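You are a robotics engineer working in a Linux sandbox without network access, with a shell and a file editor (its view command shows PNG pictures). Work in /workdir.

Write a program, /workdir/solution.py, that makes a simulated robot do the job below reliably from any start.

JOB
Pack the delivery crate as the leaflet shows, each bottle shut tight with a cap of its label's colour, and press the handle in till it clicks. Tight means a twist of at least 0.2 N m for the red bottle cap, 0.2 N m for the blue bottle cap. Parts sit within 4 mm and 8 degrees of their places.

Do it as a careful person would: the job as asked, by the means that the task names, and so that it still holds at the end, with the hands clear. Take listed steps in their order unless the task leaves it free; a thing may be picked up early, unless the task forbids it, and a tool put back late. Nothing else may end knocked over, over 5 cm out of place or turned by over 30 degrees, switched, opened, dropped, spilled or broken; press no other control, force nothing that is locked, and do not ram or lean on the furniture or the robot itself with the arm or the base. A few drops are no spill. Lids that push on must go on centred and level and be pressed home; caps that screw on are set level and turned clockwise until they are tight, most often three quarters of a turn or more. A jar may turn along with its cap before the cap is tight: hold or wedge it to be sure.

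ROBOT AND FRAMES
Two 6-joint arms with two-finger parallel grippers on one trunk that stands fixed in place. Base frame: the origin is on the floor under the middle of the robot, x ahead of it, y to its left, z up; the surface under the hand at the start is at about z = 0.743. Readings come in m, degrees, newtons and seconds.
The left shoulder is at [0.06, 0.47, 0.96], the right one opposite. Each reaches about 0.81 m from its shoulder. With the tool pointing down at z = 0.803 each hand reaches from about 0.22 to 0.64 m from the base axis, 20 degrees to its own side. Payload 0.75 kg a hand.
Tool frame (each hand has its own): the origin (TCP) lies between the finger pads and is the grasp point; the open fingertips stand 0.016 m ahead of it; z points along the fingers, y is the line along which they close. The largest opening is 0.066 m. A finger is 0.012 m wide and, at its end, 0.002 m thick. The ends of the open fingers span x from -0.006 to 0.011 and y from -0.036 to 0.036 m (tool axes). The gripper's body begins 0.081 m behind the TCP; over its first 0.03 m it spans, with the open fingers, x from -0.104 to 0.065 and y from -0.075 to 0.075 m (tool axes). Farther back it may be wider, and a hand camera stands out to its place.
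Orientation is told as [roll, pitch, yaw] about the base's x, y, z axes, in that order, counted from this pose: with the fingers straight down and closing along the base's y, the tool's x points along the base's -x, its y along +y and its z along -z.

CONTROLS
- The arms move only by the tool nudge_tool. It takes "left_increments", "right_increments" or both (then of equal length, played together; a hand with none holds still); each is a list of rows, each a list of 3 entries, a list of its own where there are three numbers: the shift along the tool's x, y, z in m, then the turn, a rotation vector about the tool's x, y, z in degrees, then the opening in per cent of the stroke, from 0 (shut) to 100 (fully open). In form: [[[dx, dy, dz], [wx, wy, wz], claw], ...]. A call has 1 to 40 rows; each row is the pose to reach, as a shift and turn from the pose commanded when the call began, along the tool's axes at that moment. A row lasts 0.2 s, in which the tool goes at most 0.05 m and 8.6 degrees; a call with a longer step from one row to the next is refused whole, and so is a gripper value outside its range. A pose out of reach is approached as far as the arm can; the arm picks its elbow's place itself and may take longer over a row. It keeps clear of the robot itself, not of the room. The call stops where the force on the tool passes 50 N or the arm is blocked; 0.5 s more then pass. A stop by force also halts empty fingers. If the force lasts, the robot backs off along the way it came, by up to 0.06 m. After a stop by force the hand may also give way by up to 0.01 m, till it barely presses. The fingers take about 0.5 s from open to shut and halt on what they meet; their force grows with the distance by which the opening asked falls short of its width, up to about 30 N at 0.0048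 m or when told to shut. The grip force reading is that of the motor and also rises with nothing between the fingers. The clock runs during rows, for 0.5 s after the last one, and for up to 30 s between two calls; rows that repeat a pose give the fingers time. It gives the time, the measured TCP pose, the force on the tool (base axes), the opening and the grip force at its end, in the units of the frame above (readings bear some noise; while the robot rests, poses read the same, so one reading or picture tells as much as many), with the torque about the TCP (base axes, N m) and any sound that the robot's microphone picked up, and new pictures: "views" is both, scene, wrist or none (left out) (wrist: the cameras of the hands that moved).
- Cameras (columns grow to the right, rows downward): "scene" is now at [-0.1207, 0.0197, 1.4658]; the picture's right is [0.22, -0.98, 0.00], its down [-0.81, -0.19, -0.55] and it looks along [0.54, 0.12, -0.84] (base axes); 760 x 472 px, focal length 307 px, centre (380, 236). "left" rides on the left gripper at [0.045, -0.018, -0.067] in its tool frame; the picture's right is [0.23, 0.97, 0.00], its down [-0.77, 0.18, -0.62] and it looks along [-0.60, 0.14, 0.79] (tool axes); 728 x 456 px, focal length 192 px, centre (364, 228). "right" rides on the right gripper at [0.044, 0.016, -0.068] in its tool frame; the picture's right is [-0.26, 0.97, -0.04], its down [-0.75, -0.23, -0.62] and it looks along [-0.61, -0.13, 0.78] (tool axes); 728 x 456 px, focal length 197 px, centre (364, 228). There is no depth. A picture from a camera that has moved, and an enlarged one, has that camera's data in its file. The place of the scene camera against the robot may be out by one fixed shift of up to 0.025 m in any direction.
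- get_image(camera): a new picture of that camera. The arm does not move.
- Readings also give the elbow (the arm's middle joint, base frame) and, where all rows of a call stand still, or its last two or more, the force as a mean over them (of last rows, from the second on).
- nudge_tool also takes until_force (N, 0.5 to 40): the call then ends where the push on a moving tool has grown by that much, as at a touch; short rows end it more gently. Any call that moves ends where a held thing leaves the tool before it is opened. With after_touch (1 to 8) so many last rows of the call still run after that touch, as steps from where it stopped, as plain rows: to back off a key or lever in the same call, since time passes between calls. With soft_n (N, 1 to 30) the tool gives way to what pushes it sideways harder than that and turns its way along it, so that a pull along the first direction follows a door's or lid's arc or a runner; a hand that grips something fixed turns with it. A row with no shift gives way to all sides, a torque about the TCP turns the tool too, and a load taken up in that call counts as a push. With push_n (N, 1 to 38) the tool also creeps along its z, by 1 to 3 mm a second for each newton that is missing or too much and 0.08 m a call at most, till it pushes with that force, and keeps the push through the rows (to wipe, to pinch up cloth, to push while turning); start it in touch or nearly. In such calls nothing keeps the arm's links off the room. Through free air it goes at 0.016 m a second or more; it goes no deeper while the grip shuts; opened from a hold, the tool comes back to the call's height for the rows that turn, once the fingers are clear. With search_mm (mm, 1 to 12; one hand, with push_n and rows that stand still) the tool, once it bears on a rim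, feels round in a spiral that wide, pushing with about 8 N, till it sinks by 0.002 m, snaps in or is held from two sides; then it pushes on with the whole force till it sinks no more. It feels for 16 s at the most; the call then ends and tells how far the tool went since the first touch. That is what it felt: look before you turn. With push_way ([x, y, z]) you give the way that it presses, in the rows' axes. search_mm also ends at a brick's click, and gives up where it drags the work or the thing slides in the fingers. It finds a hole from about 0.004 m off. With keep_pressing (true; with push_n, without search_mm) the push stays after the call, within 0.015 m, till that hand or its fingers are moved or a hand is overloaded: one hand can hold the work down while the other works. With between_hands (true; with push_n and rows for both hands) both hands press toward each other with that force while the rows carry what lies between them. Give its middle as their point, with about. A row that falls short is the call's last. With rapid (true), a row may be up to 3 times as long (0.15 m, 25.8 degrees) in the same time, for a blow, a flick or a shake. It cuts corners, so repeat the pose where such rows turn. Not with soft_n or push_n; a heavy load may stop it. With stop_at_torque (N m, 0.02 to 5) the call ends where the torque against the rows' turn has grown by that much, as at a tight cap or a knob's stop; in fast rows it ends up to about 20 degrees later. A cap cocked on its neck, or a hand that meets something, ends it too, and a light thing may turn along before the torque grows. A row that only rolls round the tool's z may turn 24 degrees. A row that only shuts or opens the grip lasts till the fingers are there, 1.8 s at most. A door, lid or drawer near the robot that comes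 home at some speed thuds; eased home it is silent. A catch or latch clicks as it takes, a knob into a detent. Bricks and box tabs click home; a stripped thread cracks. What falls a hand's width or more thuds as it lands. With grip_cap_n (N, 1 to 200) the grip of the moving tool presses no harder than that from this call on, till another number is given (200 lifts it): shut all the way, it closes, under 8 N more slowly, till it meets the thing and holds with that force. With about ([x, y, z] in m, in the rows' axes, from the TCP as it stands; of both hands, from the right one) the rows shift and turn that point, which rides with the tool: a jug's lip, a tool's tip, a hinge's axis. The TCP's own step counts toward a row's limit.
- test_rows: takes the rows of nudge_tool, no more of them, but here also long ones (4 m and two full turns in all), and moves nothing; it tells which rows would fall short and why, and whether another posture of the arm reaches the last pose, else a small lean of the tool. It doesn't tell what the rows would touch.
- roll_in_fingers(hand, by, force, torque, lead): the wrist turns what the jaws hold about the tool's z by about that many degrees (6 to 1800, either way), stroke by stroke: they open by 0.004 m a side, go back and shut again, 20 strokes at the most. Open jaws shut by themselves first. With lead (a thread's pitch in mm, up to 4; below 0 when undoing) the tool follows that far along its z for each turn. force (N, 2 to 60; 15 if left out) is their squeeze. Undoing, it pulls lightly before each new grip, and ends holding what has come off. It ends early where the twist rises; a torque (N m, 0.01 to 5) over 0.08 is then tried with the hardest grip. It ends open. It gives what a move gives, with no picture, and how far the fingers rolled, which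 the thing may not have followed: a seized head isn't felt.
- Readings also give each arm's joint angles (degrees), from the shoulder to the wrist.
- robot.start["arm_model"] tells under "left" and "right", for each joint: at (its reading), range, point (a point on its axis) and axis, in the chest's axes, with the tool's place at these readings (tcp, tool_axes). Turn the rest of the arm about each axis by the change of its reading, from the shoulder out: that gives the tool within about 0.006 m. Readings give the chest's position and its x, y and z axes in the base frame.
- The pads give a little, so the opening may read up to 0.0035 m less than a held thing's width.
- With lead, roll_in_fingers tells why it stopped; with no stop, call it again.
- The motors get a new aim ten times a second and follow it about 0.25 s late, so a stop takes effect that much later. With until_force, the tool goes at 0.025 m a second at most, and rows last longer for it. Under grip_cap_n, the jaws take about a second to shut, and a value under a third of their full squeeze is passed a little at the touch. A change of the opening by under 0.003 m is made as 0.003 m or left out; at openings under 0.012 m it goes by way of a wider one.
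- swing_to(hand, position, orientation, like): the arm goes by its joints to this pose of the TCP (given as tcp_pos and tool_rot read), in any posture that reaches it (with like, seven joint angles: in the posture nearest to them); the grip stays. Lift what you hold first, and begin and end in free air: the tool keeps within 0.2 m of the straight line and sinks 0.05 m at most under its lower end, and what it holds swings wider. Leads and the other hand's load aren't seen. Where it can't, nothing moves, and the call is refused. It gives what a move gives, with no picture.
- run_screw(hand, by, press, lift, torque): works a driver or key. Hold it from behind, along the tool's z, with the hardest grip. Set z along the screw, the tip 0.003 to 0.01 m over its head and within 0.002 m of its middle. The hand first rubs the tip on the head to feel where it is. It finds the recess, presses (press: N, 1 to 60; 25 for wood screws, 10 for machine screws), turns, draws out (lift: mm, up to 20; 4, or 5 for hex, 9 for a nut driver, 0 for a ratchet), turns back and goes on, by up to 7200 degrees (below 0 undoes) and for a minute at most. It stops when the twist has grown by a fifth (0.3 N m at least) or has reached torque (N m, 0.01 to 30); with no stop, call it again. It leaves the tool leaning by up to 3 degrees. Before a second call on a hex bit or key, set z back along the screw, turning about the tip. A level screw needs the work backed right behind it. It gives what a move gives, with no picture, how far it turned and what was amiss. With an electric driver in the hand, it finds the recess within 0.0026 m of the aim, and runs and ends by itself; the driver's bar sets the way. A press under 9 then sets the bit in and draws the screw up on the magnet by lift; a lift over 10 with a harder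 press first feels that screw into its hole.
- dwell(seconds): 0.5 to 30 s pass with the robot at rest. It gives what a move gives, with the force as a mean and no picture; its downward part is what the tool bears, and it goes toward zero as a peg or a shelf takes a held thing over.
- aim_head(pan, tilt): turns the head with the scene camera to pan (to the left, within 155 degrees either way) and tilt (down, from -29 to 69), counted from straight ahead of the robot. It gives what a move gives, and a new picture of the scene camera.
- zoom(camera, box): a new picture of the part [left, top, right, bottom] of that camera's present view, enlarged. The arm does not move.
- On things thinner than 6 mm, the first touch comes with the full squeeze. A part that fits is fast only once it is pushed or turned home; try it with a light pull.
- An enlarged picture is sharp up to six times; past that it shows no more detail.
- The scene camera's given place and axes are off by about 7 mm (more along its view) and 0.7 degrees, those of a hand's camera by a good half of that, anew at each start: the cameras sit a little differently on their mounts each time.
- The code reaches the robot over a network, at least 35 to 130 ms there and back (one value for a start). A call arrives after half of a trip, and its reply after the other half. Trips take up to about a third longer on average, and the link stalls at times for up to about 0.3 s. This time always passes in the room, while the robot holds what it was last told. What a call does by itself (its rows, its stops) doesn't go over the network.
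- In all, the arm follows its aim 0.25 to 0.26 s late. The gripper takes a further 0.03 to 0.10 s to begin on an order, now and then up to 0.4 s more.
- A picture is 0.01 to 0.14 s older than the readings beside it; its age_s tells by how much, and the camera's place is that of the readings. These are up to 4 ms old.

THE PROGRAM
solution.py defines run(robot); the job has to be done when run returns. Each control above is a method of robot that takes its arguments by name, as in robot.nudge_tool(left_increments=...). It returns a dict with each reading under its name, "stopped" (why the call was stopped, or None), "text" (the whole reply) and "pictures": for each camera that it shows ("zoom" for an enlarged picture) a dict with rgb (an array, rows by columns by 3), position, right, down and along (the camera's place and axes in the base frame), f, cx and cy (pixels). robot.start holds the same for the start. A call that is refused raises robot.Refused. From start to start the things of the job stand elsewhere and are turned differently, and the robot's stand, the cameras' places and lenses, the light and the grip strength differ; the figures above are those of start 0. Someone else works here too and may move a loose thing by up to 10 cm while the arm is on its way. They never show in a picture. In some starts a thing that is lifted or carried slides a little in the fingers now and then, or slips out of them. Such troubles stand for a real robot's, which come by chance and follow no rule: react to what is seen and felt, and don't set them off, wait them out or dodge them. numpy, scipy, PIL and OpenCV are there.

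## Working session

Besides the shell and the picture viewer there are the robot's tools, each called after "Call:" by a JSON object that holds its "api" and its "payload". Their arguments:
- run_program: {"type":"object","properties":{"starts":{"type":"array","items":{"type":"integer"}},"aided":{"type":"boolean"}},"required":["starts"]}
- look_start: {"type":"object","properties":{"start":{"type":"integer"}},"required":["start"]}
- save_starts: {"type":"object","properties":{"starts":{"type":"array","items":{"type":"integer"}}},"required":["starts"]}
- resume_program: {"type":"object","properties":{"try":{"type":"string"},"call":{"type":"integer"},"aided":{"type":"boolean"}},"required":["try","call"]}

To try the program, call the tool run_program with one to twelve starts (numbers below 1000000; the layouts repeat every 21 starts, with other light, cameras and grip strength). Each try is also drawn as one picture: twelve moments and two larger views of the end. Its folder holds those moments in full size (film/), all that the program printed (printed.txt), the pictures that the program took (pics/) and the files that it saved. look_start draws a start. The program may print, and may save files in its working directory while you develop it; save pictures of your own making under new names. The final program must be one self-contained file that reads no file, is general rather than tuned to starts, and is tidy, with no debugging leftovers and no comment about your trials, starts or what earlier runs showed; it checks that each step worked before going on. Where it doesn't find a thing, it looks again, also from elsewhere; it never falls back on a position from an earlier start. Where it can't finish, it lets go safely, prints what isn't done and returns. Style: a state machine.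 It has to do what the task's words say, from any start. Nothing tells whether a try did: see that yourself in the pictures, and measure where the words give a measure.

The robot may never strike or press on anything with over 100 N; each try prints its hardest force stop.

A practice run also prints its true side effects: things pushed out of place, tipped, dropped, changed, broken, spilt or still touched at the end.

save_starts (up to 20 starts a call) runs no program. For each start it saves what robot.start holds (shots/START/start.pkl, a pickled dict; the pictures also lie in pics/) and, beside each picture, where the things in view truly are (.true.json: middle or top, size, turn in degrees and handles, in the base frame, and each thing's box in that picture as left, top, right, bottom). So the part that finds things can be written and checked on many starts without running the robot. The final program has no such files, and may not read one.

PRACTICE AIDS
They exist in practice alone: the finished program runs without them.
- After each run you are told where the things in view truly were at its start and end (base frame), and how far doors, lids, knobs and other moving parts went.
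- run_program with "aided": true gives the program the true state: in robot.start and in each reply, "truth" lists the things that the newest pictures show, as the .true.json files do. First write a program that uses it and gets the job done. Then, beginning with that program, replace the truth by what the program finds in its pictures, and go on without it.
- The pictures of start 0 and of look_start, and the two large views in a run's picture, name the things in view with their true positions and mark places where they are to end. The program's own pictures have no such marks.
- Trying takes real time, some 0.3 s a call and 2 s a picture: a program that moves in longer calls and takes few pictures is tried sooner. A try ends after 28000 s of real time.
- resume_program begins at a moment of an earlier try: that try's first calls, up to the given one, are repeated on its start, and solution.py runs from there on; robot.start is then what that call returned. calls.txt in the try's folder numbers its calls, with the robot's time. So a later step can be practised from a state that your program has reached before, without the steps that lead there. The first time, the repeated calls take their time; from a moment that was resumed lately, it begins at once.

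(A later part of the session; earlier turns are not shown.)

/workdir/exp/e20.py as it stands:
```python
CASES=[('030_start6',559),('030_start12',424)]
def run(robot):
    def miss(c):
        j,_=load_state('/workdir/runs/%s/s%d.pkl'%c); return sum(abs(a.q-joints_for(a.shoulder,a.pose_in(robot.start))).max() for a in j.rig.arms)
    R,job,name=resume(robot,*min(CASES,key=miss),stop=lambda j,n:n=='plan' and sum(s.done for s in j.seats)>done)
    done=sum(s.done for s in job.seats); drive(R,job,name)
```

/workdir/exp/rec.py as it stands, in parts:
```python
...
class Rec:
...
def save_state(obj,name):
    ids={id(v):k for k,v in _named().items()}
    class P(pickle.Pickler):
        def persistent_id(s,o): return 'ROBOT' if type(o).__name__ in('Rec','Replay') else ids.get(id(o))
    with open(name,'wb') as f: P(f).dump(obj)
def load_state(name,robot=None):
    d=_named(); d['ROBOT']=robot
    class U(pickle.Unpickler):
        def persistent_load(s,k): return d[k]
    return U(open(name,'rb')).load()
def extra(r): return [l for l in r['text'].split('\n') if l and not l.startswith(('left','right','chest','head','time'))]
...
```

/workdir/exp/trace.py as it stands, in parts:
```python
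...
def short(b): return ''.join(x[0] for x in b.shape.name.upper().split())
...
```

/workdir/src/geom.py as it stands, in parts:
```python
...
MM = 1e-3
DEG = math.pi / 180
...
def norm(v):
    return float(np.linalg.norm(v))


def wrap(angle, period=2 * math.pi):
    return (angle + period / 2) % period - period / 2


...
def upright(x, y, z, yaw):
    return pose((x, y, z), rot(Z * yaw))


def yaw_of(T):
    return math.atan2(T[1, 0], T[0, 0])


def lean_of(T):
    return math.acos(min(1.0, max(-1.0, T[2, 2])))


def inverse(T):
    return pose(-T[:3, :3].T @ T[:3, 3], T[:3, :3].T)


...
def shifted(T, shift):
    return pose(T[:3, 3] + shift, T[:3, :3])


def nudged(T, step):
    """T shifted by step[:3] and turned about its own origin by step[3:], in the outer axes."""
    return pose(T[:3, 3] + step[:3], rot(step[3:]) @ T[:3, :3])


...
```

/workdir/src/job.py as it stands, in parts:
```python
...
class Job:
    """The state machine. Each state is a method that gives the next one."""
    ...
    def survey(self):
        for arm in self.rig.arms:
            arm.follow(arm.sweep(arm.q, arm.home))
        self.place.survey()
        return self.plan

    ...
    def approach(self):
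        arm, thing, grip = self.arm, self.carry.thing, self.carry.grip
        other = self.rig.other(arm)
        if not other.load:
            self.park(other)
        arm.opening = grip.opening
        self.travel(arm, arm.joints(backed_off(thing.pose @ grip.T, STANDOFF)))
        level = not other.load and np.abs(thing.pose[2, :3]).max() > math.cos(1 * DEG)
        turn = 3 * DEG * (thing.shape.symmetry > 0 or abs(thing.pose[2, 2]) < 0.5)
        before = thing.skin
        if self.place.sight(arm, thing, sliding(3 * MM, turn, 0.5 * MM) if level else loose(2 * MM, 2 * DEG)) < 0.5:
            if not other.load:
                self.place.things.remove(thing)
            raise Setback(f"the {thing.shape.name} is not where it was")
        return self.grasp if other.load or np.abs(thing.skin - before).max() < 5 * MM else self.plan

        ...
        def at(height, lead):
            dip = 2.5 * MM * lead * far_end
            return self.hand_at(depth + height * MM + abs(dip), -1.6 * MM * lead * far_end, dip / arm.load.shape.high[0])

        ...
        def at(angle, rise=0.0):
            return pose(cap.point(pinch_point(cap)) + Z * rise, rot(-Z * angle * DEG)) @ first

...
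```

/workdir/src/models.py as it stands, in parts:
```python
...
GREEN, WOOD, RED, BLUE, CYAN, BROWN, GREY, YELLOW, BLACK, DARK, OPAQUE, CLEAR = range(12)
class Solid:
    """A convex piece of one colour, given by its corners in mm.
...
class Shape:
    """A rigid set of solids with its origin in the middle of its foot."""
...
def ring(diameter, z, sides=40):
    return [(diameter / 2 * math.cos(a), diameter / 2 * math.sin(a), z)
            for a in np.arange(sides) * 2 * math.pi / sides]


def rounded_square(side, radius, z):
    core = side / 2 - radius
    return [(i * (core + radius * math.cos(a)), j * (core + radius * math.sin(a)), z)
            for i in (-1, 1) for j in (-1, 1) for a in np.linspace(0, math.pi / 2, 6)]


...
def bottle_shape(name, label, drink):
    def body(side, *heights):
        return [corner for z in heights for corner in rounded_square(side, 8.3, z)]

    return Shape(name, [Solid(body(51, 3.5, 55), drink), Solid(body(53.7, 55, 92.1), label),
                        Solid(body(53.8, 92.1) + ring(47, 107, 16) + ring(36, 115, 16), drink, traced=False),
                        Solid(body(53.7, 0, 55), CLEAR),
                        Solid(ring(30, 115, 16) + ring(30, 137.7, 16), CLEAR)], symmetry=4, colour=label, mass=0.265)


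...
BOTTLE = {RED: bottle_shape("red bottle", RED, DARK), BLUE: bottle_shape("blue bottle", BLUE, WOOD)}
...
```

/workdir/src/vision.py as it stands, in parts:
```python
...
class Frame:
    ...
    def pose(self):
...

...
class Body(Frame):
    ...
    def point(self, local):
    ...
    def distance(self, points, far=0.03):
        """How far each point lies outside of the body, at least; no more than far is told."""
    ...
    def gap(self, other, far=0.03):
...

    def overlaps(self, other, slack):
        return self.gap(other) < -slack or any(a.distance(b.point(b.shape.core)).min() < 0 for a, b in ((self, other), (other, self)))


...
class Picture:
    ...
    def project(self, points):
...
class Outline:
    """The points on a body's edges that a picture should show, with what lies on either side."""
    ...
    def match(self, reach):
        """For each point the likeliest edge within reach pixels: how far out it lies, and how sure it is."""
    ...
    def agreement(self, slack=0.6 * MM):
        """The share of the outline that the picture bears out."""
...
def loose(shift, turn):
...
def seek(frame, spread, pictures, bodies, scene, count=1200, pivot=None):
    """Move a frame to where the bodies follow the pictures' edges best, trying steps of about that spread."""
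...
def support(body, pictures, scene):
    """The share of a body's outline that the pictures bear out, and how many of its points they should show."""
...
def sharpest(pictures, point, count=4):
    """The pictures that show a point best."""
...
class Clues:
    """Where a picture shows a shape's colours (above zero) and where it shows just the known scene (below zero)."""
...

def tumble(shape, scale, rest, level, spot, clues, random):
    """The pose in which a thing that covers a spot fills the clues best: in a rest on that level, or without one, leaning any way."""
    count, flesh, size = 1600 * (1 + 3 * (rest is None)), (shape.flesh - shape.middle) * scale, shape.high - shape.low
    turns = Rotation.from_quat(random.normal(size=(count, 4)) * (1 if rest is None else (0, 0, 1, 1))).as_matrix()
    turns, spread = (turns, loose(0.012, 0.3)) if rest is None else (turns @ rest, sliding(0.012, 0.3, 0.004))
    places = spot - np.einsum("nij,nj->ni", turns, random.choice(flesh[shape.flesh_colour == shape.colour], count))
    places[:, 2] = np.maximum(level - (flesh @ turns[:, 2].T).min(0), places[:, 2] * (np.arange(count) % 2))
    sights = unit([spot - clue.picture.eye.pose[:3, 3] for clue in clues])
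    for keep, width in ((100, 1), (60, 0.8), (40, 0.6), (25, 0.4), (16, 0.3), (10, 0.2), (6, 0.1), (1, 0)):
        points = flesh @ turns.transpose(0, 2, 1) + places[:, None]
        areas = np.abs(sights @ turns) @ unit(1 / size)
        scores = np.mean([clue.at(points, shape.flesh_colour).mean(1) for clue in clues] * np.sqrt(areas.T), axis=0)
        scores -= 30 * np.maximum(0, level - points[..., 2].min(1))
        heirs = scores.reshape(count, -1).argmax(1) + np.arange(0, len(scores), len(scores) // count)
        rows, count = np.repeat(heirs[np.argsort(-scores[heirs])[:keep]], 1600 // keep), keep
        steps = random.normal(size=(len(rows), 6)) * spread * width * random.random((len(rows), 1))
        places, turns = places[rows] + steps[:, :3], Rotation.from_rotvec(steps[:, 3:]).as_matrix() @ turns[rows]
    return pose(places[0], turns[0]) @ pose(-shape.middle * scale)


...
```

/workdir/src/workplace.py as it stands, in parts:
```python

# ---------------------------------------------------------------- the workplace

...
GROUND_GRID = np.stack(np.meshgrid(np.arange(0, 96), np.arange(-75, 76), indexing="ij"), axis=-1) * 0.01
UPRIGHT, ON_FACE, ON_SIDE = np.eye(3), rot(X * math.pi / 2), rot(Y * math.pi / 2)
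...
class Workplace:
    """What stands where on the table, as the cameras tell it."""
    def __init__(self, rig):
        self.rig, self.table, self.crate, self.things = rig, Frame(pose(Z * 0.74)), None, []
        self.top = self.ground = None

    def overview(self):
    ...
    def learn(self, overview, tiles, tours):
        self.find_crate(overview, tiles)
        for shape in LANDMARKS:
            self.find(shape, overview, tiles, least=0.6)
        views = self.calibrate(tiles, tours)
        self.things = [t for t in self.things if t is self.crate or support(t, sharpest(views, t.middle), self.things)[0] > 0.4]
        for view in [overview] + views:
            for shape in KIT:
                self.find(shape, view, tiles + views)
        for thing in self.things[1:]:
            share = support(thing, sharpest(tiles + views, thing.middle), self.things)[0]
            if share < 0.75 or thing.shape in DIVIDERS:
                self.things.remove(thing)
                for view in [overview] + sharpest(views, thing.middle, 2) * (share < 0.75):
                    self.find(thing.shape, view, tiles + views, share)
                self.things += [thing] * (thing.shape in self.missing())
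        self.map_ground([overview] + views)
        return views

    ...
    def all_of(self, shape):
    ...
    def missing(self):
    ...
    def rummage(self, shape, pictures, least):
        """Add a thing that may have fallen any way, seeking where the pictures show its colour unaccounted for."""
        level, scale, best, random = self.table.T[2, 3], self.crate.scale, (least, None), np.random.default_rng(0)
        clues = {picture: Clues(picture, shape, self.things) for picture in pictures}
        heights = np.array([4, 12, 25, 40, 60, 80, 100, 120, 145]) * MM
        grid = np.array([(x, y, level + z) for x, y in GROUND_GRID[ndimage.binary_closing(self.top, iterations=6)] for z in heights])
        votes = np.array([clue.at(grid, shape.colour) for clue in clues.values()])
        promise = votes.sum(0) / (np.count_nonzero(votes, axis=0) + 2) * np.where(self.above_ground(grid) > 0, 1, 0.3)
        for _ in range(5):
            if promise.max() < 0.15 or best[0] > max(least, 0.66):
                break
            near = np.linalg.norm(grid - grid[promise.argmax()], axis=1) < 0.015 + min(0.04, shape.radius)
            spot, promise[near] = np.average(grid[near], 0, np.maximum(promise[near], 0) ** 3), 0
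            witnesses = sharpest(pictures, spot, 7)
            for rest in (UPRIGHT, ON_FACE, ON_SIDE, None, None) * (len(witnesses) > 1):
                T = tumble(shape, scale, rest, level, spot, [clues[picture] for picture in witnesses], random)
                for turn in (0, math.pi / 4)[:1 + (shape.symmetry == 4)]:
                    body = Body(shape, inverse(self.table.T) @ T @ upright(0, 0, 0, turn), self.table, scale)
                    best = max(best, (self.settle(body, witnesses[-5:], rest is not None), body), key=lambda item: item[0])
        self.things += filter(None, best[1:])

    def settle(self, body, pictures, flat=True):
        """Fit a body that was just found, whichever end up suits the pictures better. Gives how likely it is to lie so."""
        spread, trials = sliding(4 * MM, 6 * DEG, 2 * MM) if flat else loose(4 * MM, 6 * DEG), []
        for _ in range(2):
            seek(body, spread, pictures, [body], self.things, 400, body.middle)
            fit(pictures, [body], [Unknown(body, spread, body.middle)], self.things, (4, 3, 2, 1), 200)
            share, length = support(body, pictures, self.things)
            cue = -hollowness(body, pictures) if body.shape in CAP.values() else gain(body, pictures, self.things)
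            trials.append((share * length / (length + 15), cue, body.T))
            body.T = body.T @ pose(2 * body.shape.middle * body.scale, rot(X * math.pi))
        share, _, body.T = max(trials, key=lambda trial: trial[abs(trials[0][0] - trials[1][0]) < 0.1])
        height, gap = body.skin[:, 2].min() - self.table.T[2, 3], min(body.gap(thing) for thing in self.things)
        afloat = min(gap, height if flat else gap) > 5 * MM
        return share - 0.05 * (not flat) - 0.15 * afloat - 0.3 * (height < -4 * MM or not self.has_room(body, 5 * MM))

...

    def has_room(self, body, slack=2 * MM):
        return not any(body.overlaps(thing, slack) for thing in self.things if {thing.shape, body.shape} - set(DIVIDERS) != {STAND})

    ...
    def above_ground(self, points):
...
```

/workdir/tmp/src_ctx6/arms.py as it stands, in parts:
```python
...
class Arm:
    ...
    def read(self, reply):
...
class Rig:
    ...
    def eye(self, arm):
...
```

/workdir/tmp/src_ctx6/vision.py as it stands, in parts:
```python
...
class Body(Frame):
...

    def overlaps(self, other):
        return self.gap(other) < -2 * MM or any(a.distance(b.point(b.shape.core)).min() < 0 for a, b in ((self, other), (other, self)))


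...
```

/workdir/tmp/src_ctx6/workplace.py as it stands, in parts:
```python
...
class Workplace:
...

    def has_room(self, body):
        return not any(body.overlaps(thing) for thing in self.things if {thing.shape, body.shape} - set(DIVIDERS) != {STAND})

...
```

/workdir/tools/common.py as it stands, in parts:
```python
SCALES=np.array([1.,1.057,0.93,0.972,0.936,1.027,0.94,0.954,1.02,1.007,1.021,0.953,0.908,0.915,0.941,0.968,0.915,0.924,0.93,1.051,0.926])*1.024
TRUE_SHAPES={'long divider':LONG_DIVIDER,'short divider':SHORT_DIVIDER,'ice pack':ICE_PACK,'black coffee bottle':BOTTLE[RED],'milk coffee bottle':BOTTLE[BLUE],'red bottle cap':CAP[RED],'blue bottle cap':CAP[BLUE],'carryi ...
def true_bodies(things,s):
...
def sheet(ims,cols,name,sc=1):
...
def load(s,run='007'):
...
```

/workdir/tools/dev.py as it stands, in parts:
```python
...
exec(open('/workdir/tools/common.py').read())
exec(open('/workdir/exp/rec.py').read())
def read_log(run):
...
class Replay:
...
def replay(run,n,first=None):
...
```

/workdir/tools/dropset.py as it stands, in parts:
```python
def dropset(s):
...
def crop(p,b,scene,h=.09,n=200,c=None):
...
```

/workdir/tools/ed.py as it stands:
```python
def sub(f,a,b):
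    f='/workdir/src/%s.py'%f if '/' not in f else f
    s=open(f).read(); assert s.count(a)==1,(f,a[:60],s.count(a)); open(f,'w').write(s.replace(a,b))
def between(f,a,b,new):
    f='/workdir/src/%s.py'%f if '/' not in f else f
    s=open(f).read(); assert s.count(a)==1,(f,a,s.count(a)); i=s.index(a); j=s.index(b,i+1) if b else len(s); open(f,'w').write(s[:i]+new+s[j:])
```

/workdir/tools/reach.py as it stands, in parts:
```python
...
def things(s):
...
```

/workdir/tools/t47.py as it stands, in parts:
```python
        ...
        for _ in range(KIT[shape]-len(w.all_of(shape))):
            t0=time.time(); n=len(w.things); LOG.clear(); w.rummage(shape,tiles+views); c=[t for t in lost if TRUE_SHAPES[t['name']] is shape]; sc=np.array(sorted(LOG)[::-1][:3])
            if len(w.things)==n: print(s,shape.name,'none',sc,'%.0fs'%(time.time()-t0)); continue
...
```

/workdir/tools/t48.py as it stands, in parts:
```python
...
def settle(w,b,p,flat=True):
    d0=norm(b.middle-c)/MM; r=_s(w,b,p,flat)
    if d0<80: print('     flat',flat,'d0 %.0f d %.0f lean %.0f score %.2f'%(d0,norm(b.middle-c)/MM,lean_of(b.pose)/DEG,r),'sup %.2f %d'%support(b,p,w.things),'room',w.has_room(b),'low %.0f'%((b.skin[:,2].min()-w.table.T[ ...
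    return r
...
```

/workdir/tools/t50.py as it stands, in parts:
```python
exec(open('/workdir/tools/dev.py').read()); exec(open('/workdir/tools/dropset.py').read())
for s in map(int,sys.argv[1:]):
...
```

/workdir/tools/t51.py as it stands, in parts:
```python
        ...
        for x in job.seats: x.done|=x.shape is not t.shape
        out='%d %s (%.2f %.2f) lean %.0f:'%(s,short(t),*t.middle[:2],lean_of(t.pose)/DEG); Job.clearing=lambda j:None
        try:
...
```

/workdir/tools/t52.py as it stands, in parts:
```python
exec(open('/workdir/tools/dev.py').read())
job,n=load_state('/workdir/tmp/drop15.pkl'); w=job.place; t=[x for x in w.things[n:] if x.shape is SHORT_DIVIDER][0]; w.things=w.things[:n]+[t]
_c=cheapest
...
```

Call:
{"api": "resume_program", "payload": {"try": "030_start6", "call": 559, "aided": true}}

```text
start 6: the program ran to its end; ended at 1246 s after 330 calls; force stops 0; side effects: none; picture: runs/033_start6/film.png
truly, at the start (base frame, m): long divider middle [0.387, 0.356, 0.771], turned 93.0 degrees; short divider middle [0.328, 0.36, 0.776], turned 86.0 degrees; ice pack middle [0.493, 0.32, 0.793], turned 40.0 degrees; short divider middle [0.29, 0.363, 0.776], turned 86.0 degrees; ice pack middle [0.325, 0.065, 0.793], turned 100.0 degrees; black coffee bottle middle [0.437, 0.485, 0.813], turned 156.0 degrees; black coffee bottle middle [0.512, -0.068, 0.813], turned -90.0 degrees; milk coffee bottle middle [0.606, -0.104, 0.813], turned -138.0 degrees; milk coffee bottle middle [0.572, 0.047, 0.813], turned -161.0 degrees; red bottle cap middle [0.62, 0.227, 0.755], turned -71.0 degrees; red bottle cap middle [0.329, 0.019, 0.755], turned -78.0 degrees; blue bottle cap middle [0.291, 0.195, 0.755],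 turned 73.0 degrees; blue bottle cap middle [0.318, 0.119, 0.755], turned -116.0 degrees; carrying handle middle [0.325, -0.13, 0.756], turned -92.0 degrees; delivery crate middle [0.462, 0.162, 0.778], turned -55.0 degrees; slotted stand middle [0.328, 0.36, 0.756], turned -94.0 degrees
truly, at the end (base frame, m): short divider middle [0.473, 0.147, 0.78], turned -144.0 degrees; ice pack middle [0.488, 0.178, 0.802], turned 126.0 degrees; ice pack middle [0.44, 0.143, 0.802], turned 126.0 degrees; black coffee bottle middle [0.46, 0.217, 0.822], turned 126.0 degrees; black coffee bottle middle [0.392, 0.164, 0.848], turned -144.0 degrees; milk coffee bottle middle [0.468, 0.105, 0.822], turned -144.0 degrees; milk coffee bottle middle [0.515, 0.141, 0.822], turned -144.0 degrees; red bottle cap middle [0.62, 0.227, 0.755], turned -71.0 degrees; red bottle cap middle [0.329, 0.019, 0.755], turned -78.0 degrees; blue bottle cap middle [0.291, 0.195, 0.755], turned 73.0 degrees; blue bottle cap middle [0.318, 0.119, 0.755], turned -116.0 degrees; carrying handle middle [0.325, -0.13, 0.756], turned -92.0 degrees; blue drip filter middle [0.275, -0.32, 0.778], turned -106.0 degrees; red drip filter middle [0.397, -0.295, 0.778], turned -104.0 degrees; gold filter lid middle [0.288, -0.437, 0.761], turned -126.0 degrees; slotted stand middle [0.323, 0.362, 0.756], turned -93.0 degrees
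search: the red bottle is not in sight
search: the red bottle is not in sight
search: the red bottle is not in sight
search: the red bottle is not in sight
search: the red bottle is not in sight
search: the red bottle is not in sight
not done: red bottle, red cap, red cap, blue cap, blue cap, handle
```

```bash
cd /workdir && grep -v move runs/032_start12/trace.txt | cut -c1-110 | head -40; cat > tools/t53.py <<'E'
# t53.py run call out : replay a search state with details
exec(open('/workdir/tools/dev.py').read()); exec(open('/workdir/tools/dropset.py').read())
R,job,state=replay(sys.argv[1],int(sys.argv[2])); w=job.place; ims=[]; LOG=[]
_s=Workplace.settle; _r=Workplace.rummage
def settle(w,b,p,flat=True): r=_s(w,b,p,flat); LOG.append((r,b,p,flat)); return r
def rummage(w,shape,pics,least):
    LOG.clear(); th=list(w.things); _r(w,shape,pics,least); print(shape.name,[(t['centre'],t['tilt']) for t in R.truth if TRUE_SHAPES.get(t['name']) is shape]); new=w.things; w.things=th
    LOG.sort(key=lambda x:-support(x[1],x[2],th)[0])
    for r,b,p,flat in LOG[:4]: print('  %.2f flat %d'%(r,flat),(b.middle/MM).round(),'lean %.0f'%(lean_of(b.pose)/DEG),'sup %.2f %d'%support(b,p,th),'room',w.has_room(b,.005),'gap %.1f'%(min(b.gap(t) for t in th)/MM))
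    if LOG: b=LOG[0][1]; ims.extend(([crop(p,b,th,h=b.radius*1.2,n=240) for p in LOG[0][2]]*5)[:5])
    w.things=new
Workplace.settle=settle; Workplace.rummage=rummage
try: state()
except (Setback,Diverged) as e: print(repr(e))
sheet(ims,5,'/workdir/tmp/'+sys.argv[3]+'.jpg')
E
head -5 runs/033_start6/trace.txt; cd tools; OMP_NUM_THREADS=1 python3 t53.py 033_start6 $(grep -m1 SEARCH ../runs/033_start6/trace.txt | cut -d' ' -f1) i3
```

```text
424 RECOVER
426 shut 0
430 PLAN
434 SEARCH
441 !! found BB [401.0 142.0 810.0] lean 41 
441 PLAN
444 APPROACH left BB cost 9.8 open 66 tilt 11 30 table
449 fit 0.88 ok BB[1.5 -0.9 0.3 -0.8 -0.5 3.7] off [2.6 58.1 13.7 28.8 -34.6 -89.4]
449 GRASP
451 shut 48.2
456 fit 0.96 ok BB[-1.7 1.6 -0.3 0.8 1.7 -0.1] off [2.4 58.5 41.8 30.6 -33.5 -89.1]
456 BRING
457 SET_DOWN
461 fit 0.82 ok BB[-0.4 0.2 -0.3 -0.3 0.1 -0.9] off [0.3 -0.7 15.7 -0.2 -0.1 -1.3]
463 RELEASE
470 fit 0.75 ok off [1.6 -1.0 0 0 0 0]
470 PLAN
473 APPROACH left BB cost 0.4 open 64 tilt 10 10 (48, -30.8, 10)
478 fit 0.75 ok 
478 GRASP
480 shut 24.2
485 fit 0.80 ok 
485 BRING
486 ENTER
490 fit 0.84 ok BB[0.2 -2.2 1.1 -1.3 0.1 1.6] off [-0.2 -4.4 65.5 -1.6 0.4 1.6]
497 fit 0.79 ok BB[-0.8 1.1 -0.3 0.6 0.4 -1.2] off [-0.8 -0.5 38.8 0.5 0.4 -0.9]
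497 SINK
505 fit 0.87 ok BB[-0.9 -1.3 -0.3 -0.6 0.3 -0.1] off [-0.7 0.5 0.4 -0.1 0.4 0]
505 RELEASE
512 fit 0.83 ok off [0.1 0.8 0 0 0 -0.2]
512 !! end 113s cpu 24s 268 MB undone 6
559 RECOVER
561 shut 0
565 PLAN
569 SEARCH
601 move err [4.7 0.7 1.4 -0.1 0.3 0.1] F [-2 -1 -1] w 37.0
red bottle [([0.46, 0.217, 0.822], 0), ([0.392, 0.164, 0.848], 40)]
  0.12 flat 0 [398. 190. 842.] lean 123 sup 0.49 436 room False gap -10.3
  0.11 flat 0 [391. 182. 843.] lean 133 sup 0.48 431 room False gap -8.3
  0.13 flat 1 [400. 200. 812.] lean 90 sup 0.46 183 room False gap -16.9
  0.10 flat 1 [401. 200. 817.] lean 90 sup 0.44 175 room False gap -17.7
red bottle [([0.46, 0.217, 0.822], 0), ([0.392, 0.164, 0.848], 40)]
  0.17 flat 1 [ 393. -296.  785.] lean 90 sup 0.33 415 room True gap 18.6
  0.16 flat 1 [ 393. -296.  783.] lean 90 sup 0.32 423 room True gap 17.1
  0.10 flat 0 [ 392. -297.  785.] lean 92 sup 0.31 441 room True gap 16.9
  -0.21 flat 0 [ 572. -635.  771.] lean 112 sup 0.31 254 room True gap 30.0
Setback('the red bottle is not in sight')
```

View /workdir/tmp/i3.jpg

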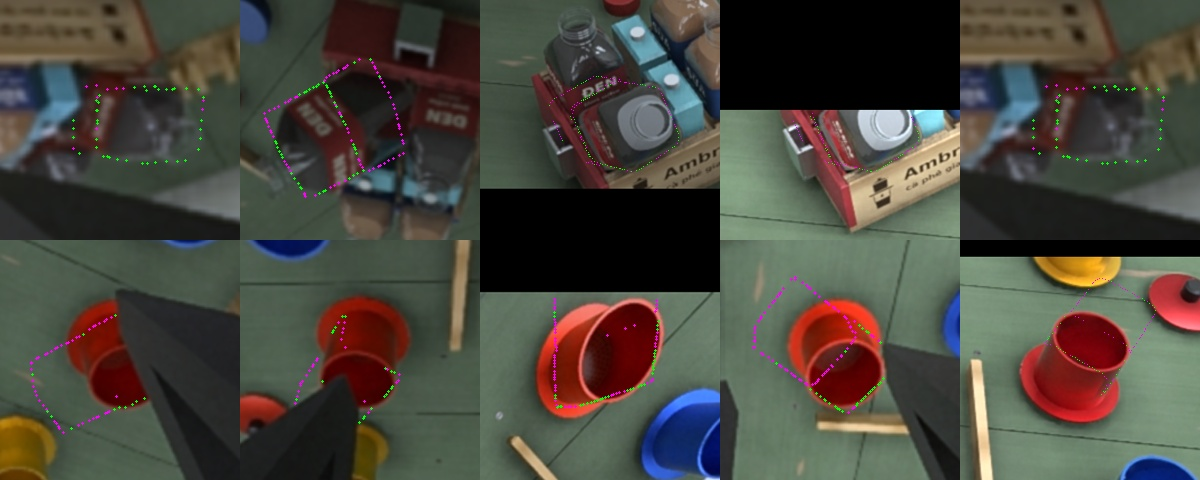

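```bash
cd /workdir && PYTHONPATH=tools python3 - <<'E'
from ed import *
sub('vision','def tumble(shape, scale, rest, level, spot, clues, random):','def tumble(shape, scale, rest, level, spot, clues, scene, random):')
sub('vision','''        scores -= 30 * np.maximum(0, level - points[..., 2].min(1))
''','''        scores -= 30 * np.maximum(0, level - points[..., 2].min(1))
        scores -= 2 * taken[tuple(np.clip((points - spot) / (4 * MM) + 30.5, 0, 60).astype(int).T)].mean(0)
''')
sub('vision','''    for keep, width in ((100, 1), (60''','''    voxels = spot + (np.argwhere(np.ones((61, 61, 61))) - 30) * 4 * MM
    taken = np.min([body.distance(voxels, 1 * MM) for body in scene], axis=0).reshape(61, 61, 61) < 0
    for keep, width in ((100, 1), (60''')
sub('workplace','in witnesses], random)','in witnesses], self.things, random)')
sub('workplace','''        for _ in range(5):
            if promise.max() < 0.15 or''','''        if shape in self.last_seen:
            promise *= 0.25 + 0.75 * np.exp(-((grid - self.last_seen[shape]) ** 2).sum(1) / 0.2 ** 2)
        for _ in range(5):
            if promise.max() < 0.08 or''')
sub('workplace','        self.top = self.ground = None\n','        self.top, self.ground, self.last_seen = None, None, {}\n')
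sub('workplace','''> 30:
                    self.things.remove(thing)
''','''> 30:
                    self.lose(thing)

    def lose(self, thing):
        self.last_seen[thing.shape] = thing.middle
        self.things.remove(thing)
''')
s=open('src/job.py').read(); s=s.replace('self.place.things.remove(','self.place.lose('); open('src/job.py','w').write(s)
s=open('exp/rec.py').read(); s=s.replace("    return U(open(name,'rb')).load()","    o=U(open(name,'rb')).load()\n    if isinstance(o,tuple) and hasattr(o[0],'place'): o[0].place.__dict__.setdefault('last_seen',{})\n    return o"); open('exp/rec.py','w').write(s)
E
cd tools; sed -i 's/^try: state()/try:\n    while state.__name__!="approach": state=state()/' t53.py; sed -i 's/w.rummage(shape,tiles+views)/w.rummage(shape,tiles+views,.54)/' t47.py; OMP_NUM_THREADS=1 python3 t53.py 033_start6 559 i4
```

```text
red bottle [([0.46, 0.217, 0.822], 0), ([0.392, 0.164, 0.848], 40)]
  0.17 flat 0 [394. 169. 848.] lean 53 sup 0.56 204 room False gap -16.7
  0.46 flat 0 [395. 194. 842.] lean 118 sup 0.54 326 room True gap -4.7
  0.13 flat 0 [393. 169. 848.] lean 52 sup 0.51 208 room False gap -15.7
  0.12 flat 0 [395. 182. 847.] lean 128 sup 0.48 452 room False gap -11.9
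red bottle [([0.46, 0.217, 0.822], 0), ([0.392, 0.164, 0.848], 40)]
  0.24 flat 0 [398. 170. 836.] lean 41 sup 0.64 206 room False gap -13.6
  0.23 flat 0 [399. 170. 836.] lean 41 sup 0.62 198 room False gap -13.6
  0.22 flat 0 [398. 170. 836.] lean 42 sup 0.61 213 room False gap -13.6
  0.15 flat 0 [401. 172. 836.] lean 33 sup 0.54 209 room False gap -13.2
Setback('the red bottle is not in sight')
```

View /workdir/tmp/i4.jpg

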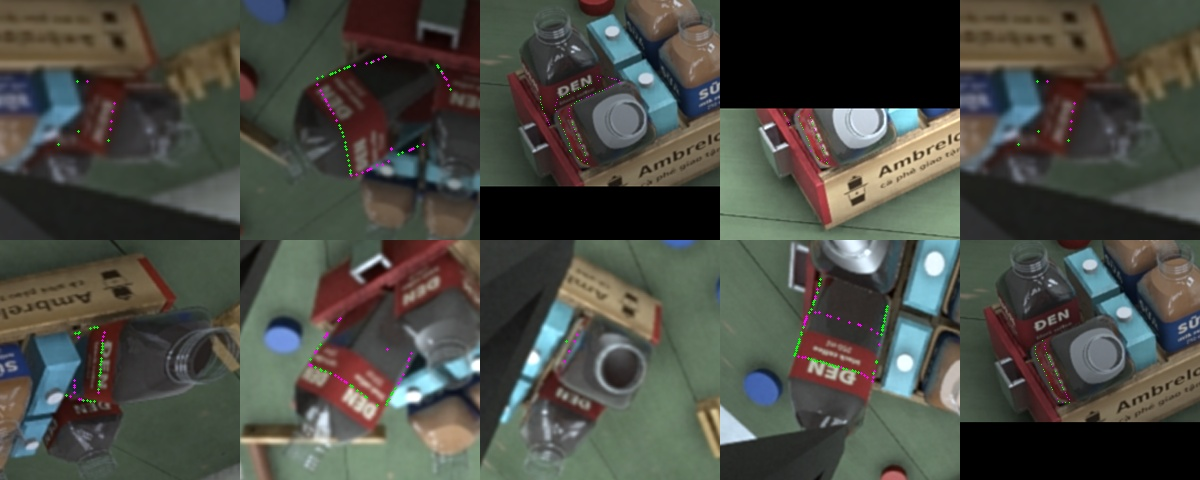

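```bash
cd /workdir && PYTHONPATH=tools python3 - <<'E'
from ed import *
sub('vision','''clue.at(points, shape.flesh_colour).mean(1) for clue in clues]''','''clue.at(points, shape.flesh_colour) @ weights / weights.sum() for clue in clues]''')
sub('vision','''    voxels = spot''','''    weights = np.where(shape.flesh_colour == shape.colour, 3, 1)
    voxels = spot''')
s=open('src/workplace.py').read()
a=s.index('    def rummage('); b=s.index('    def settle(')
s=s[:a]+'''    def leads(self, shape, clues):
        """Some spots where a shape's colour shows unaccounted for, those near where it was last seen first."""
        heights = self.table.T[2, 3] + np.array([4, 12, 25, 40, 60, 80, 100, 120, 145]) * MM
        grid = np.array([(x, y, z) for x, y in GROUND_GRID[ndimage.binary_closing(self.top, iterations=6)] for z in heights])
        votes = np.array([clue.at(grid, shape.colour) for clue in clues])
        promise = votes.sum(0) / (np.count_nonzero(votes, axis=0) + 2) * np.where(self.above_ground(grid) > 0, 1, 0.3)
        if shape in self.last_seen:
            promise *= 0.25 + 0.75 * np.exp(-((grid - self.last_seen[shape]) ** 2).sum(1) / 0.2 ** 2)
        while promise.max() > 0.08:
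            near = np.linalg.norm(grid - grid[promise.argmax()], axis=1) < 0.015 + min(0.04, shape.radius)
            yield np.average(grid[near], 0, np.maximum(promise[near], 0) ** 3)
            promise[near] = 0

    def rummage(self, shape, pictures, least):
        """Add a thing that may have fallen any way."""
        def tried(T, flat):
            body = Body(shape, inverse(self.table.T) @ T, self.table, self.crate.scale)
            return self.settle(body, witnesses[-5:], flat), body

        clues, found = {picture: Clues(picture, shape, self.things) for picture in pictures}, [(least, None)]
        for spot in itertools.islice(self.leads(shape, clues.values()), 5):
            witnesses, trials = sharpest(pictures, spot, 7), []
            for rest in (UPRIGHT, ON_FACE, ON_SIDE, None, None) * (len(witnesses) > 1):
                T = tumble(shape, self.crate.scale, rest, self.table.T[2, 3], spot, [clues[p] for p in witnesses], self.things, self.random)
                trials += [tried(T @ upright(0, 0, 0, turn), rest is not None) for turn in (0, math.pi / 4)[:1 + (shape.symmetry == 4)]]
            for k in range(8 * bool(trials)):
                trials.sort(key=lambda trial: -trial[0])
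                if 0.35 < trials[0][0] < 0.68:
                    body, step = trials[k % 2][1], self.random.normal(size=6) * loose(7 * MM, 8 * DEG)
                    trials.append(tried(nudged(pose(body.middle), step) @ shifted(body.pose, -body.middle), False))
            found = sorted(found + trials, key=lambda trial: -trial[0])
            if found[0][0] > max(least, 0.62):
                break
        self.things += filter(None, found[0][1:])

'''+s[b:]
s=s.replace("- 0.3 * (height < -4 * MM or not self.has_room(body, 5 * MM))","+ 20 * min(0, height + 3 * MM, gap + 4 * MM)")
s=s.replace('''    def has_room(self, body, slack=2 * MM):
        return not any(body.overlaps(thing, slack) for''','''    def has_room(self, body):
        return not any(body.overlaps(thing) for''')
s=s.replace("None, None, {}\n","None, None, {}\n        self.random = np.random.default_rng(0)\n")
s=s.replace("min(body.gap(thing) for thing in self.things)\n","min(min(body.gap(thing), thing.distance(body.point(body.shape.core)).min() * 3) for thing in self.things)\n")
open('src/workplace.py','w').write(s)
sub('vision','''    def overlaps(self, other, slack):
        return self.gap(other) < -slack or''','''    def overlaps(self, other):
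        return self.gap(other) < -2 * MM or''')
s=open('exp/rec.py').read(); s=s.replace("setdefault('last_seen',{})","setdefault('last_seen',{}); o[0].place.__dict__.setdefault('random',np.random.default_rng(0))"); open('exp/rec.py','w').write(s)
E
cd tools; export OMP_NUM_THREADS=1; (python3 t53.py 033_start6 559 i5; python3 t47.py i6 13 15 16) > ../tmp/a.txt 2>&1 &  python3 t47.py i7 14 17 18 19 20 > ../tmp/b.txt 2>&1; wait; cat ../tmp/a.txt ../tmp/b.txt
```

```text
Still running in the background as job /tmp/bash_jobs.1000/bbb8bf404a1b (pid 8480).
```

```bash
cat /tmp/bash_jobs.1000/bbb8bf404a1b/stdout; cd /workdir
```

```text
red bottle [([0.46, 0.217, 0.822], 0), ([0.392, 0.164, 0.848], 40)]
Traceback (most recent call last):
  File "/workdir/tools/t53.py", line 14, in <module>
    while state.__name__!="approach": state=state()
                                            ~~~~~^^
  File "src/job.py", line 160, in search
  File "src/workplace.py", line 126, in search
  File "/workdir/tools/t53.py", line 9, in rummage
    for r,b,p,flat in LOG[:4]: print('  %.2f flat %d'%(r,flat),(b.middle/MM).round(),'lean %.0f'%(lean_of(b.pose)/DEG),'sup %.2f %d'%support(b,p,th),'room',w.has_room(b,.005),'gap %.1f'%(min(b.gap(t) for t in th)/MM))
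                                                                                                                                                            ~~~~~~~~~~^^^^^^^^
TypeError: Workplace.has_room() takes 2 positional arguments but 3 were given
13 ice pack      d   2 lean  90/ 90 [0.69 0.66 0.64] 7s
15 blue bottle   d   1 lean   0/  0 [0.65 0.63 0.62] 44s
16 short divider none [0.48 0.47 0.47] 32s
ok 21
17 blue bottle   d   2 lean   0/  0 [0.68 0.67 0.5 ] 39s
17 short divider d   1 lean  21/158 [0.82 0.81 0.55] 24s
18 red cap none [0.45 0.42 0.39] 18s
18 blue cap      d   1 lean 180/180 [0.63 0.63 0.61] 25s
20 long divider none [0.48 0.44 0.4 ] 30s
ok 30
```

```bash
cd /workdir && sed -i 's/w.has_room(b,.005)/w.has_room(b)/' tools/t53.py && cat > tools/t54.py <<'E'
# replay surveys of runs, compare to truth, save tmp/j<start>.pkl
exec(open('/workdir/tools/dev.py').read())
def read_log(run):
    f=open(f'/workdir/runs/{run}/log.pkl','rb'); return [pickle.load(f) for _ in range(60)]
_l=Workplace.learn
def learn(w,o,tiles,tours): global P; P=tiles+_l(w,o,tiles,tours)
Workplace.learn=learn
for run in sys.argv[1:]:
    s=int(run.split('start')[1]); R=Replay(run); job=Job(R); t0=time.time(); job.survey(); w=job.place; save_state((job,'plan'),f'/workdir/tmp/j{s%21}.pkl'); T={}
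    for _,_,r in R.L[:R.n]:
        for t in r.get('truth') or []: T[(t['name'],tuple(np.round(t['centre'],2)))]=t
    B=true_bodies(T.values(),SCALES[s%21]); pairs=[(b,min([t for t in B if t.shape is b.shape] or [b],key=lambda t:norm(t.middle-b.middle))) for b in w.things]
    off=np.median([b.middle-t.middle for b,t in pairs],0); c=np.mean([t.middle for b,t in pairs],0); a=np.median([np.cross(t.middle-c,b.middle-t.middle-off)[2]/norm(t.middle-c)**2 for b,t in pairs])
    D=np.array([b.middle-t.middle-np.cross(Z*a,t.middle-c) for b,t in pairs]); D-=np.median(D,0); out='%d v%d'%(s,len(P)-4)
    for (b,t),d in zip(pairs,D):
        e=norm(d)/MM; su=support(b,sharpest(P,b.middle),w.things)[0]; dy=wrap(yaw_of(b.pose)-yaw_of(t.pose),2*math.pi/(b.shape.symmetry or 999))/DEG
        if e>3 or su<.62 or abs(dy)>5: out+=' %s %.2f e%d y%d'%(short(b),su,e,dy)
    print(out,[x.name for x in w.missing()] or '','%.0fs'%(time.time()-t0),flush=True)
E
cd tools; export OMP_NUM_THREADS=1; (python3 t53.py 033_start6 559 i5; python3 t54.py 030_start{8,5,6,7,9,10,11,12} 026_start0) > ../tmp/a.txt 2>&1 &  python3 t54.py 026_start{1,2,4} 031_start{13..20} > ../tmp/b.txt 2>&1; wait; cat ../tmp/a.txt ../tmp/b.txt
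```

```text
Still running in the background as job /tmp/bash_jobs.1000/3adab28d0f2d (pid 8523).
```

```bash
cat /tmp/bash_jobs.1000/3adab28d0f2d/stdout
```

```text
red bottle [([0.46, 0.217, 0.822], 0), ([0.392, 0.164, 0.848], 40)]
  0.52 flat 0 [388. 166. 850.] lean 40 sup 0.65 141 room False gap -5.1
  0.51 flat 0 [388. 166. 852.] lean 38 sup 0.64 141 room False gap -5.1
  0.51 flat 0 [388. 166. 850.] lean 40 sup 0.64 138 room False gap -5.2
  0.50 flat 0 [388. 166. 850.] lean 40 sup 0.64 144 room False gap -5.2
red bottle [([0.46, 0.217, 0.822], 0), ([0.392, 0.164, 0.848], 40)]
  0.34 flat 0 [399. 170. 836.] lean 43 sup 0.63 202 room False gap -13.8
  0.30 flat 0 [402. 172. 835.] lean 36 sup 0.61 184 room False gap -14.9
  0.41 flat 0 [396. 170. 841.] lean 36 sup 0.61 209 room False gap -9.3
  0.25 flat 0 [401. 172. 835.] lean 46 sup 0.56 232 room False gap -15.6
Setback('the red bottle is not in sight')
8 v12 BB 0.48 e0 y0  73s
5 v12 RB 0.61 e1 y0  47s
6 v12  49s
7 v12  52s
9 v12 BB 0.60 e0 y0  42s
10 v12  41s
11 v12  49s
12 v12  50s
0 v12  48s
1 v12  50s
2 v12  49s
4 v12 BB 0.59 e0 y0  57s
13 v12 RB 0.62 e0 y0  65s
14 v12  40s
15 v12  64s
16 v12  51s
17 v12  55s
18 v12  63s
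19 v12  40s
20 v12 RB 0.60 e0 y0 BB 0.52 e0 y0  64s
```

```bash
cd /workdir && cat > tools/t55.py <<'E'
exec(open('/workdir/tools/t54.py').read().split('for run in')[0]); exec(open('/workdir/tools/dropset.py').read())
run=sys.argv[1]; R=Replay(run); job=Job(R); job.survey(); w=job.place; ims=[]
save_state((job,P),f'/workdir/tmp/sv{run}.pkl')
for b in sorted([t for t in w.things if t.shape in BOTTLE.values()],key=lambda b:support(b,sharpest(P,b.middle),w.things)[0])[:int(sys.argv[3])]:
    ims+=[crop(p,b,w.things,h=.075,n=260) for p in sharpest(P,b.middle)]
sheet(ims,4,'/workdir/tmp/'+sys.argv[2]+'.jpg')
E
cd tools; export OMP_NUM_THREADS=1; python3 t55.py 030_start8 i8 1 & python3 t55.py 031_start20 i9 2; wait;  python3 mont.py ../tmp/j1.jpg 1 1 ../tmp/i9.jpg ../tmp/i8.jpg
```

```text
(no output)
```

View /workdir/tmp/j1.jpg

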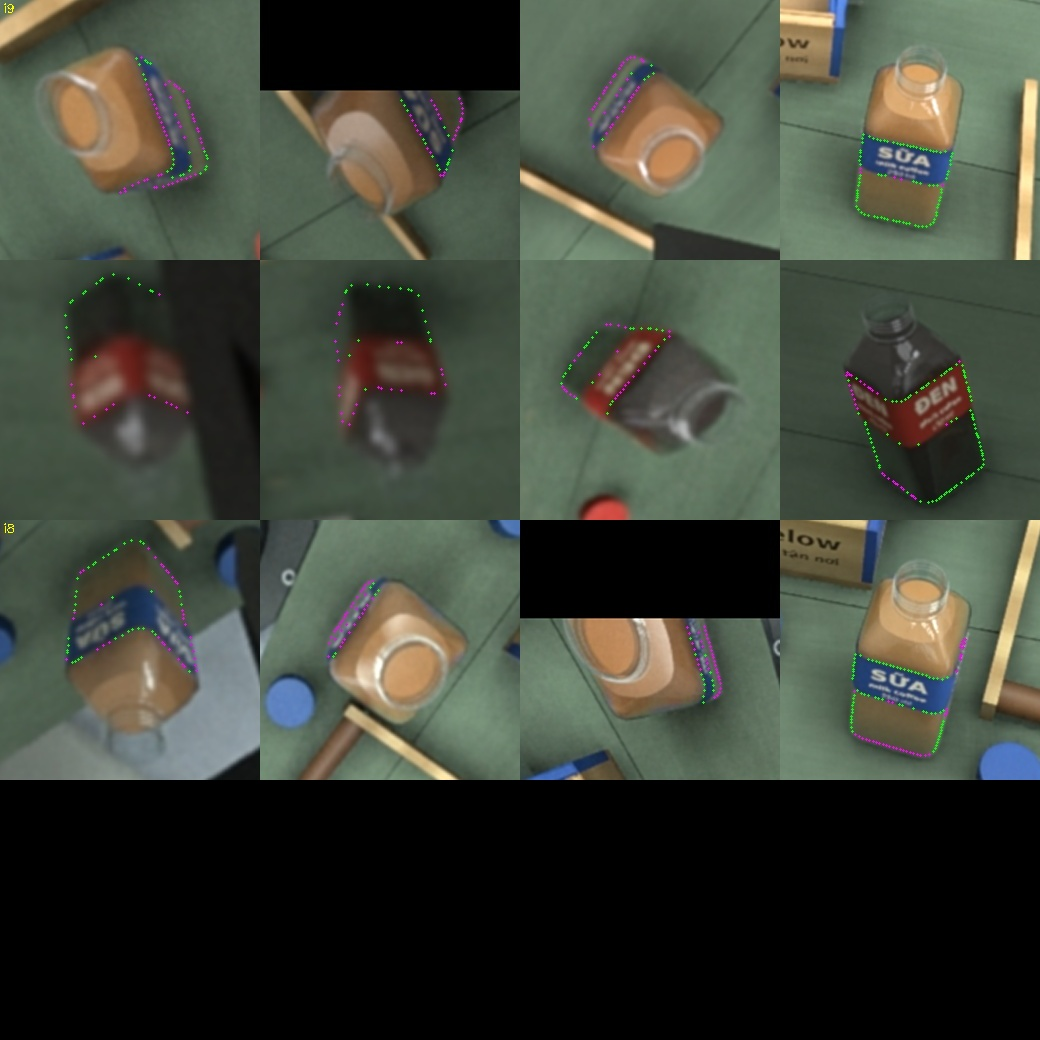

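```bash
cd /workdir && cat > tools/t56.py <<'E'
exec(open('/workdir/tools/dev.py').read())
import glob
S=[load_state(f) for f in sorted(glob.glob('/workdir/tmp/sv0*.pkl'))]; col=[RED,BLUE][int(sys.argv[1])]
def make(p,label,drink):
    body=lambda side,*h:[c for z in h for c in rounded_square(side,8.3,z)]
    return Shape('b',[Solid(body(51,3.5,55),drink,False),Solid(body(53.7,55,92.1),label,False),Solid(rounded_square(p[0],8.3,92.1)+rounded_square(p[1],p[2],98)+rounded_square(p[3],min(p[4],p[3]/2-.5),106),drink),Solid(rounded_square(p[3],min(p[4],p[3]/2-.5),106)+ring(34,115,16),OPAQUE)])
C=[(b,p,[t for t in j.place.things if t is not b and norm(t.middle-b.middle)<.2]) for j,P in S for b in j.place.all_of(BOTTLE[col]) for p in sharpest(P,b.middle,5)]
def score(p,show=False):
    sh=make(p,col,[DARK,WOOD][col==BLUE]); tot=n=0; ag=0
    for b,pic,near in C:
        o=Outline(Body(sh,b.pose,None,b.scale),pic,near,200)
        if len(o.local)<3: continue
        off,sure=o.match(3); tot+=((sure>.2)*np.exp(-(off/1.)**2)).sum(); n+=len(off); ag+=o.agreement()*len(off) if show else 0
    if show: print('points',n/len(C),'agreement %.2f'%(ag/n))
    return tot/n
p=np.array([51,50.5,9,44,17.]); best=score(p,True); print(best)
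for step in (2,1,.5):
    for k in range(5):
        for sg in (1,-1):
            while (s:=score(q:=p+sg*step*np.eye(5)[k]*(1+(k in(2,4)))))>best: p,best=q,s
    print(p,best,flush=True)
score(p,True)
E
cd tools; export OMP_NUM_THREADS=1; python3 t55.py 030_start5 j2 1 & python3 t55.py 031_start13 j3 1; wait; python3 t56.py 0 > ../tmp/a.txt 2>&1 & python3 t56.py 1 > ../tmp/b.txt 2>&1; wait; cat ../tmp/a.txt ../tmp/b.txt
```

```text
points 38.475 agreement 0.64
0.338026445663288
[53.  46.5  9.  44.  17. ] 0.5090140094460831
[54.  46.5  9.  48.  17. ] 0.5379432925585831
[54.  46.5  9.  48.  17. ] 0.5379432925585831
points 36.275 agreement 0.73
points 49.975 agreement 0.82
0.44478639987378826
[53.  48.5  9.  46.  17. ] 0.7019281533383681
[53.  48.5  9.  45.  15. ] 0.705438960926261
[53.5 48.5  9.  45.  15. ] 0.7143569061461404
points 45.1 agreement 0.92
```

```bash
cd /workdir && PYTHONPATH=tools python3 - <<'E'
from ed import *
sub('models','''    return Shape(name, [Solid(body(51, 3.5, 55), drink), Solid(body(53.7, 55, 92.1), label),
                        Solid(body(53.8, 92.1) + ring(47, 107, 16) + ring(36, 115, 16), drink, traced=False),
''','''    brim = rounded_square(45.5, 16, 106)
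    return Shape(name, [Solid(body(51, 3.5, 55), drink), Solid(body(53.7, 55, 92.1), label),
                        Solid(body(53.3, 92.1) + rounded_square(48, 9, 98) + brim, drink),
                        Solid(brim + ring(35, 115, 16), drink, traced=False),
''')
sub('workplace','''            seek(body, spread, pictures, [body], self.things, 400, body.middle)''','''            seek(body, spread * loose(1.7, 1), pictures, [body], self.things, 600, body.middle)''')
E
cd tools; export OMP_NUM_THREADS=1; (python3 t53.py 033_start6 559 j4; python3 t54.py 030_start8) > ../tmp/a.txt 2>&1 &  python3 t54.py 030_start{5,9} 026_start4 031_start{13,20} > ../tmp/b.txt 2>&1; wait; cat ../tmp/a.txt ../tmp/b.txt
```

```text
red bottle [([0.46, 0.217, 0.822], 0), ([0.392, 0.164, 0.848], 40)]
  0.53 flat 0 [389. 167. 851.] lean 42 sup 0.71 169 room False gap -7.8
  0.50 flat 0 [390. 167. 850.] lean 44 sup 0.71 187 room False gap -9.5
  0.52 flat 0 [389. 166. 849.] lean 41 sup 0.67 169 room False gap -6.4
  0.46 flat 0 [390. 167. 851.] lean 45 sup 0.65 247 room False gap -9.2
red bottle [([0.46, 0.217, 0.822], 0), ([0.392, 0.164, 0.848], 40)]
  0.30 flat 0 [393. 169. 848.] lean 51 sup 0.59 382 room False gap -15.1
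  0.26 flat 0 [402. 171. 832.] lean 36 sup 0.58 209 room False gap -15.7
  0.47 flat 0 [388. 166. 850.] lean 39 sup 0.55 285 room False gap -4.1
  0.45 flat 0 [387. 166. 850.] lean 38 sup 0.53 290 room False gap -4.4
Setback('the red bottle is not in sight')
8 v12 BB 0.56 e0 y0  68s
5 v12 RB 0.60 e1 y0  44s
9 v12 BB 0.59 e0 y0  43s
4 v12 BB 0.60 e0 y0  59s
13 v12  60s
20 v12 BB 0.56 e0 y0 RB 0.59 e0 y1  58s
```

```bash
cd /workdir && cat > tools/t57.py <<'E'
exec(open('/workdir/tools/dev.py').read())
import glob
S=[load_state(f) for f in sorted(glob.glob('/workdir/tmp/sv0*.pkl'))]
for col in (RED,BLUE):
    st=collections.defaultdict(list)
    for j,P in S:
        for b in j.place.all_of(BOTTLE[col]):
            for p in sharpest(P,b.middle,5):
                o=Outline(b,p,j.place.things,900)
                if len(o.local)<3: continue
                d=p.project(b.point(o.local))[1]; tol=1+.0006*p.f/d; off,sure=o.match(float(np.median(tol))+.5); ok=(abs(off)<tol)&(sure>.2)
                for z,c,bd,k,f in zip(o.local[:,2]/MM,o.colour,o.border,ok,off*d/p.f/MM): st[(int(np.digitize(z,[3.6,54.9,55.1,92,92.2,97.9,98.1,105.9])),'label' if c==col else 'drink',bool(bd))].append((k,f))
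    for k in sorted(st): v=np.array(st[k]); print(col,['foot','body','55','lab','92','sh1','98','sh2','106'][k[0]],*k[1:],len(v),'%.2f %.1f'%(v[:,0].mean(),v[v[:,0]>0,1].mean())) if len(v)>100 else 0
E
cd tools; OMP_NUM_THREADS=1 python3 t57.py
```

```text
2 foot drink True 879 0.74 -0.0
2 body drink True 618 0.86 -0.2
2 55 label True 370 0.85 0.2
2 lab label True 482 0.59 -0.1
2 92 label True 866 0.56 0.2
2 sh2 drink True 127 0.65 -0.2
2 106 drink True 178 0.61 -0.4
3 foot drink True 818 0.66 0.3
3 body drink True 560 0.72 0.3
3 55 label True 412 0.74 -0.2
3 lab label True 461 0.68 0.0
3 92 drink True 142 0.90 -0.1
3 92 label True 898 0.74 -0.0
3 sh2 drink True 110 0.79 -0.2
3 106 drink True 236 0.63 -0.4
```

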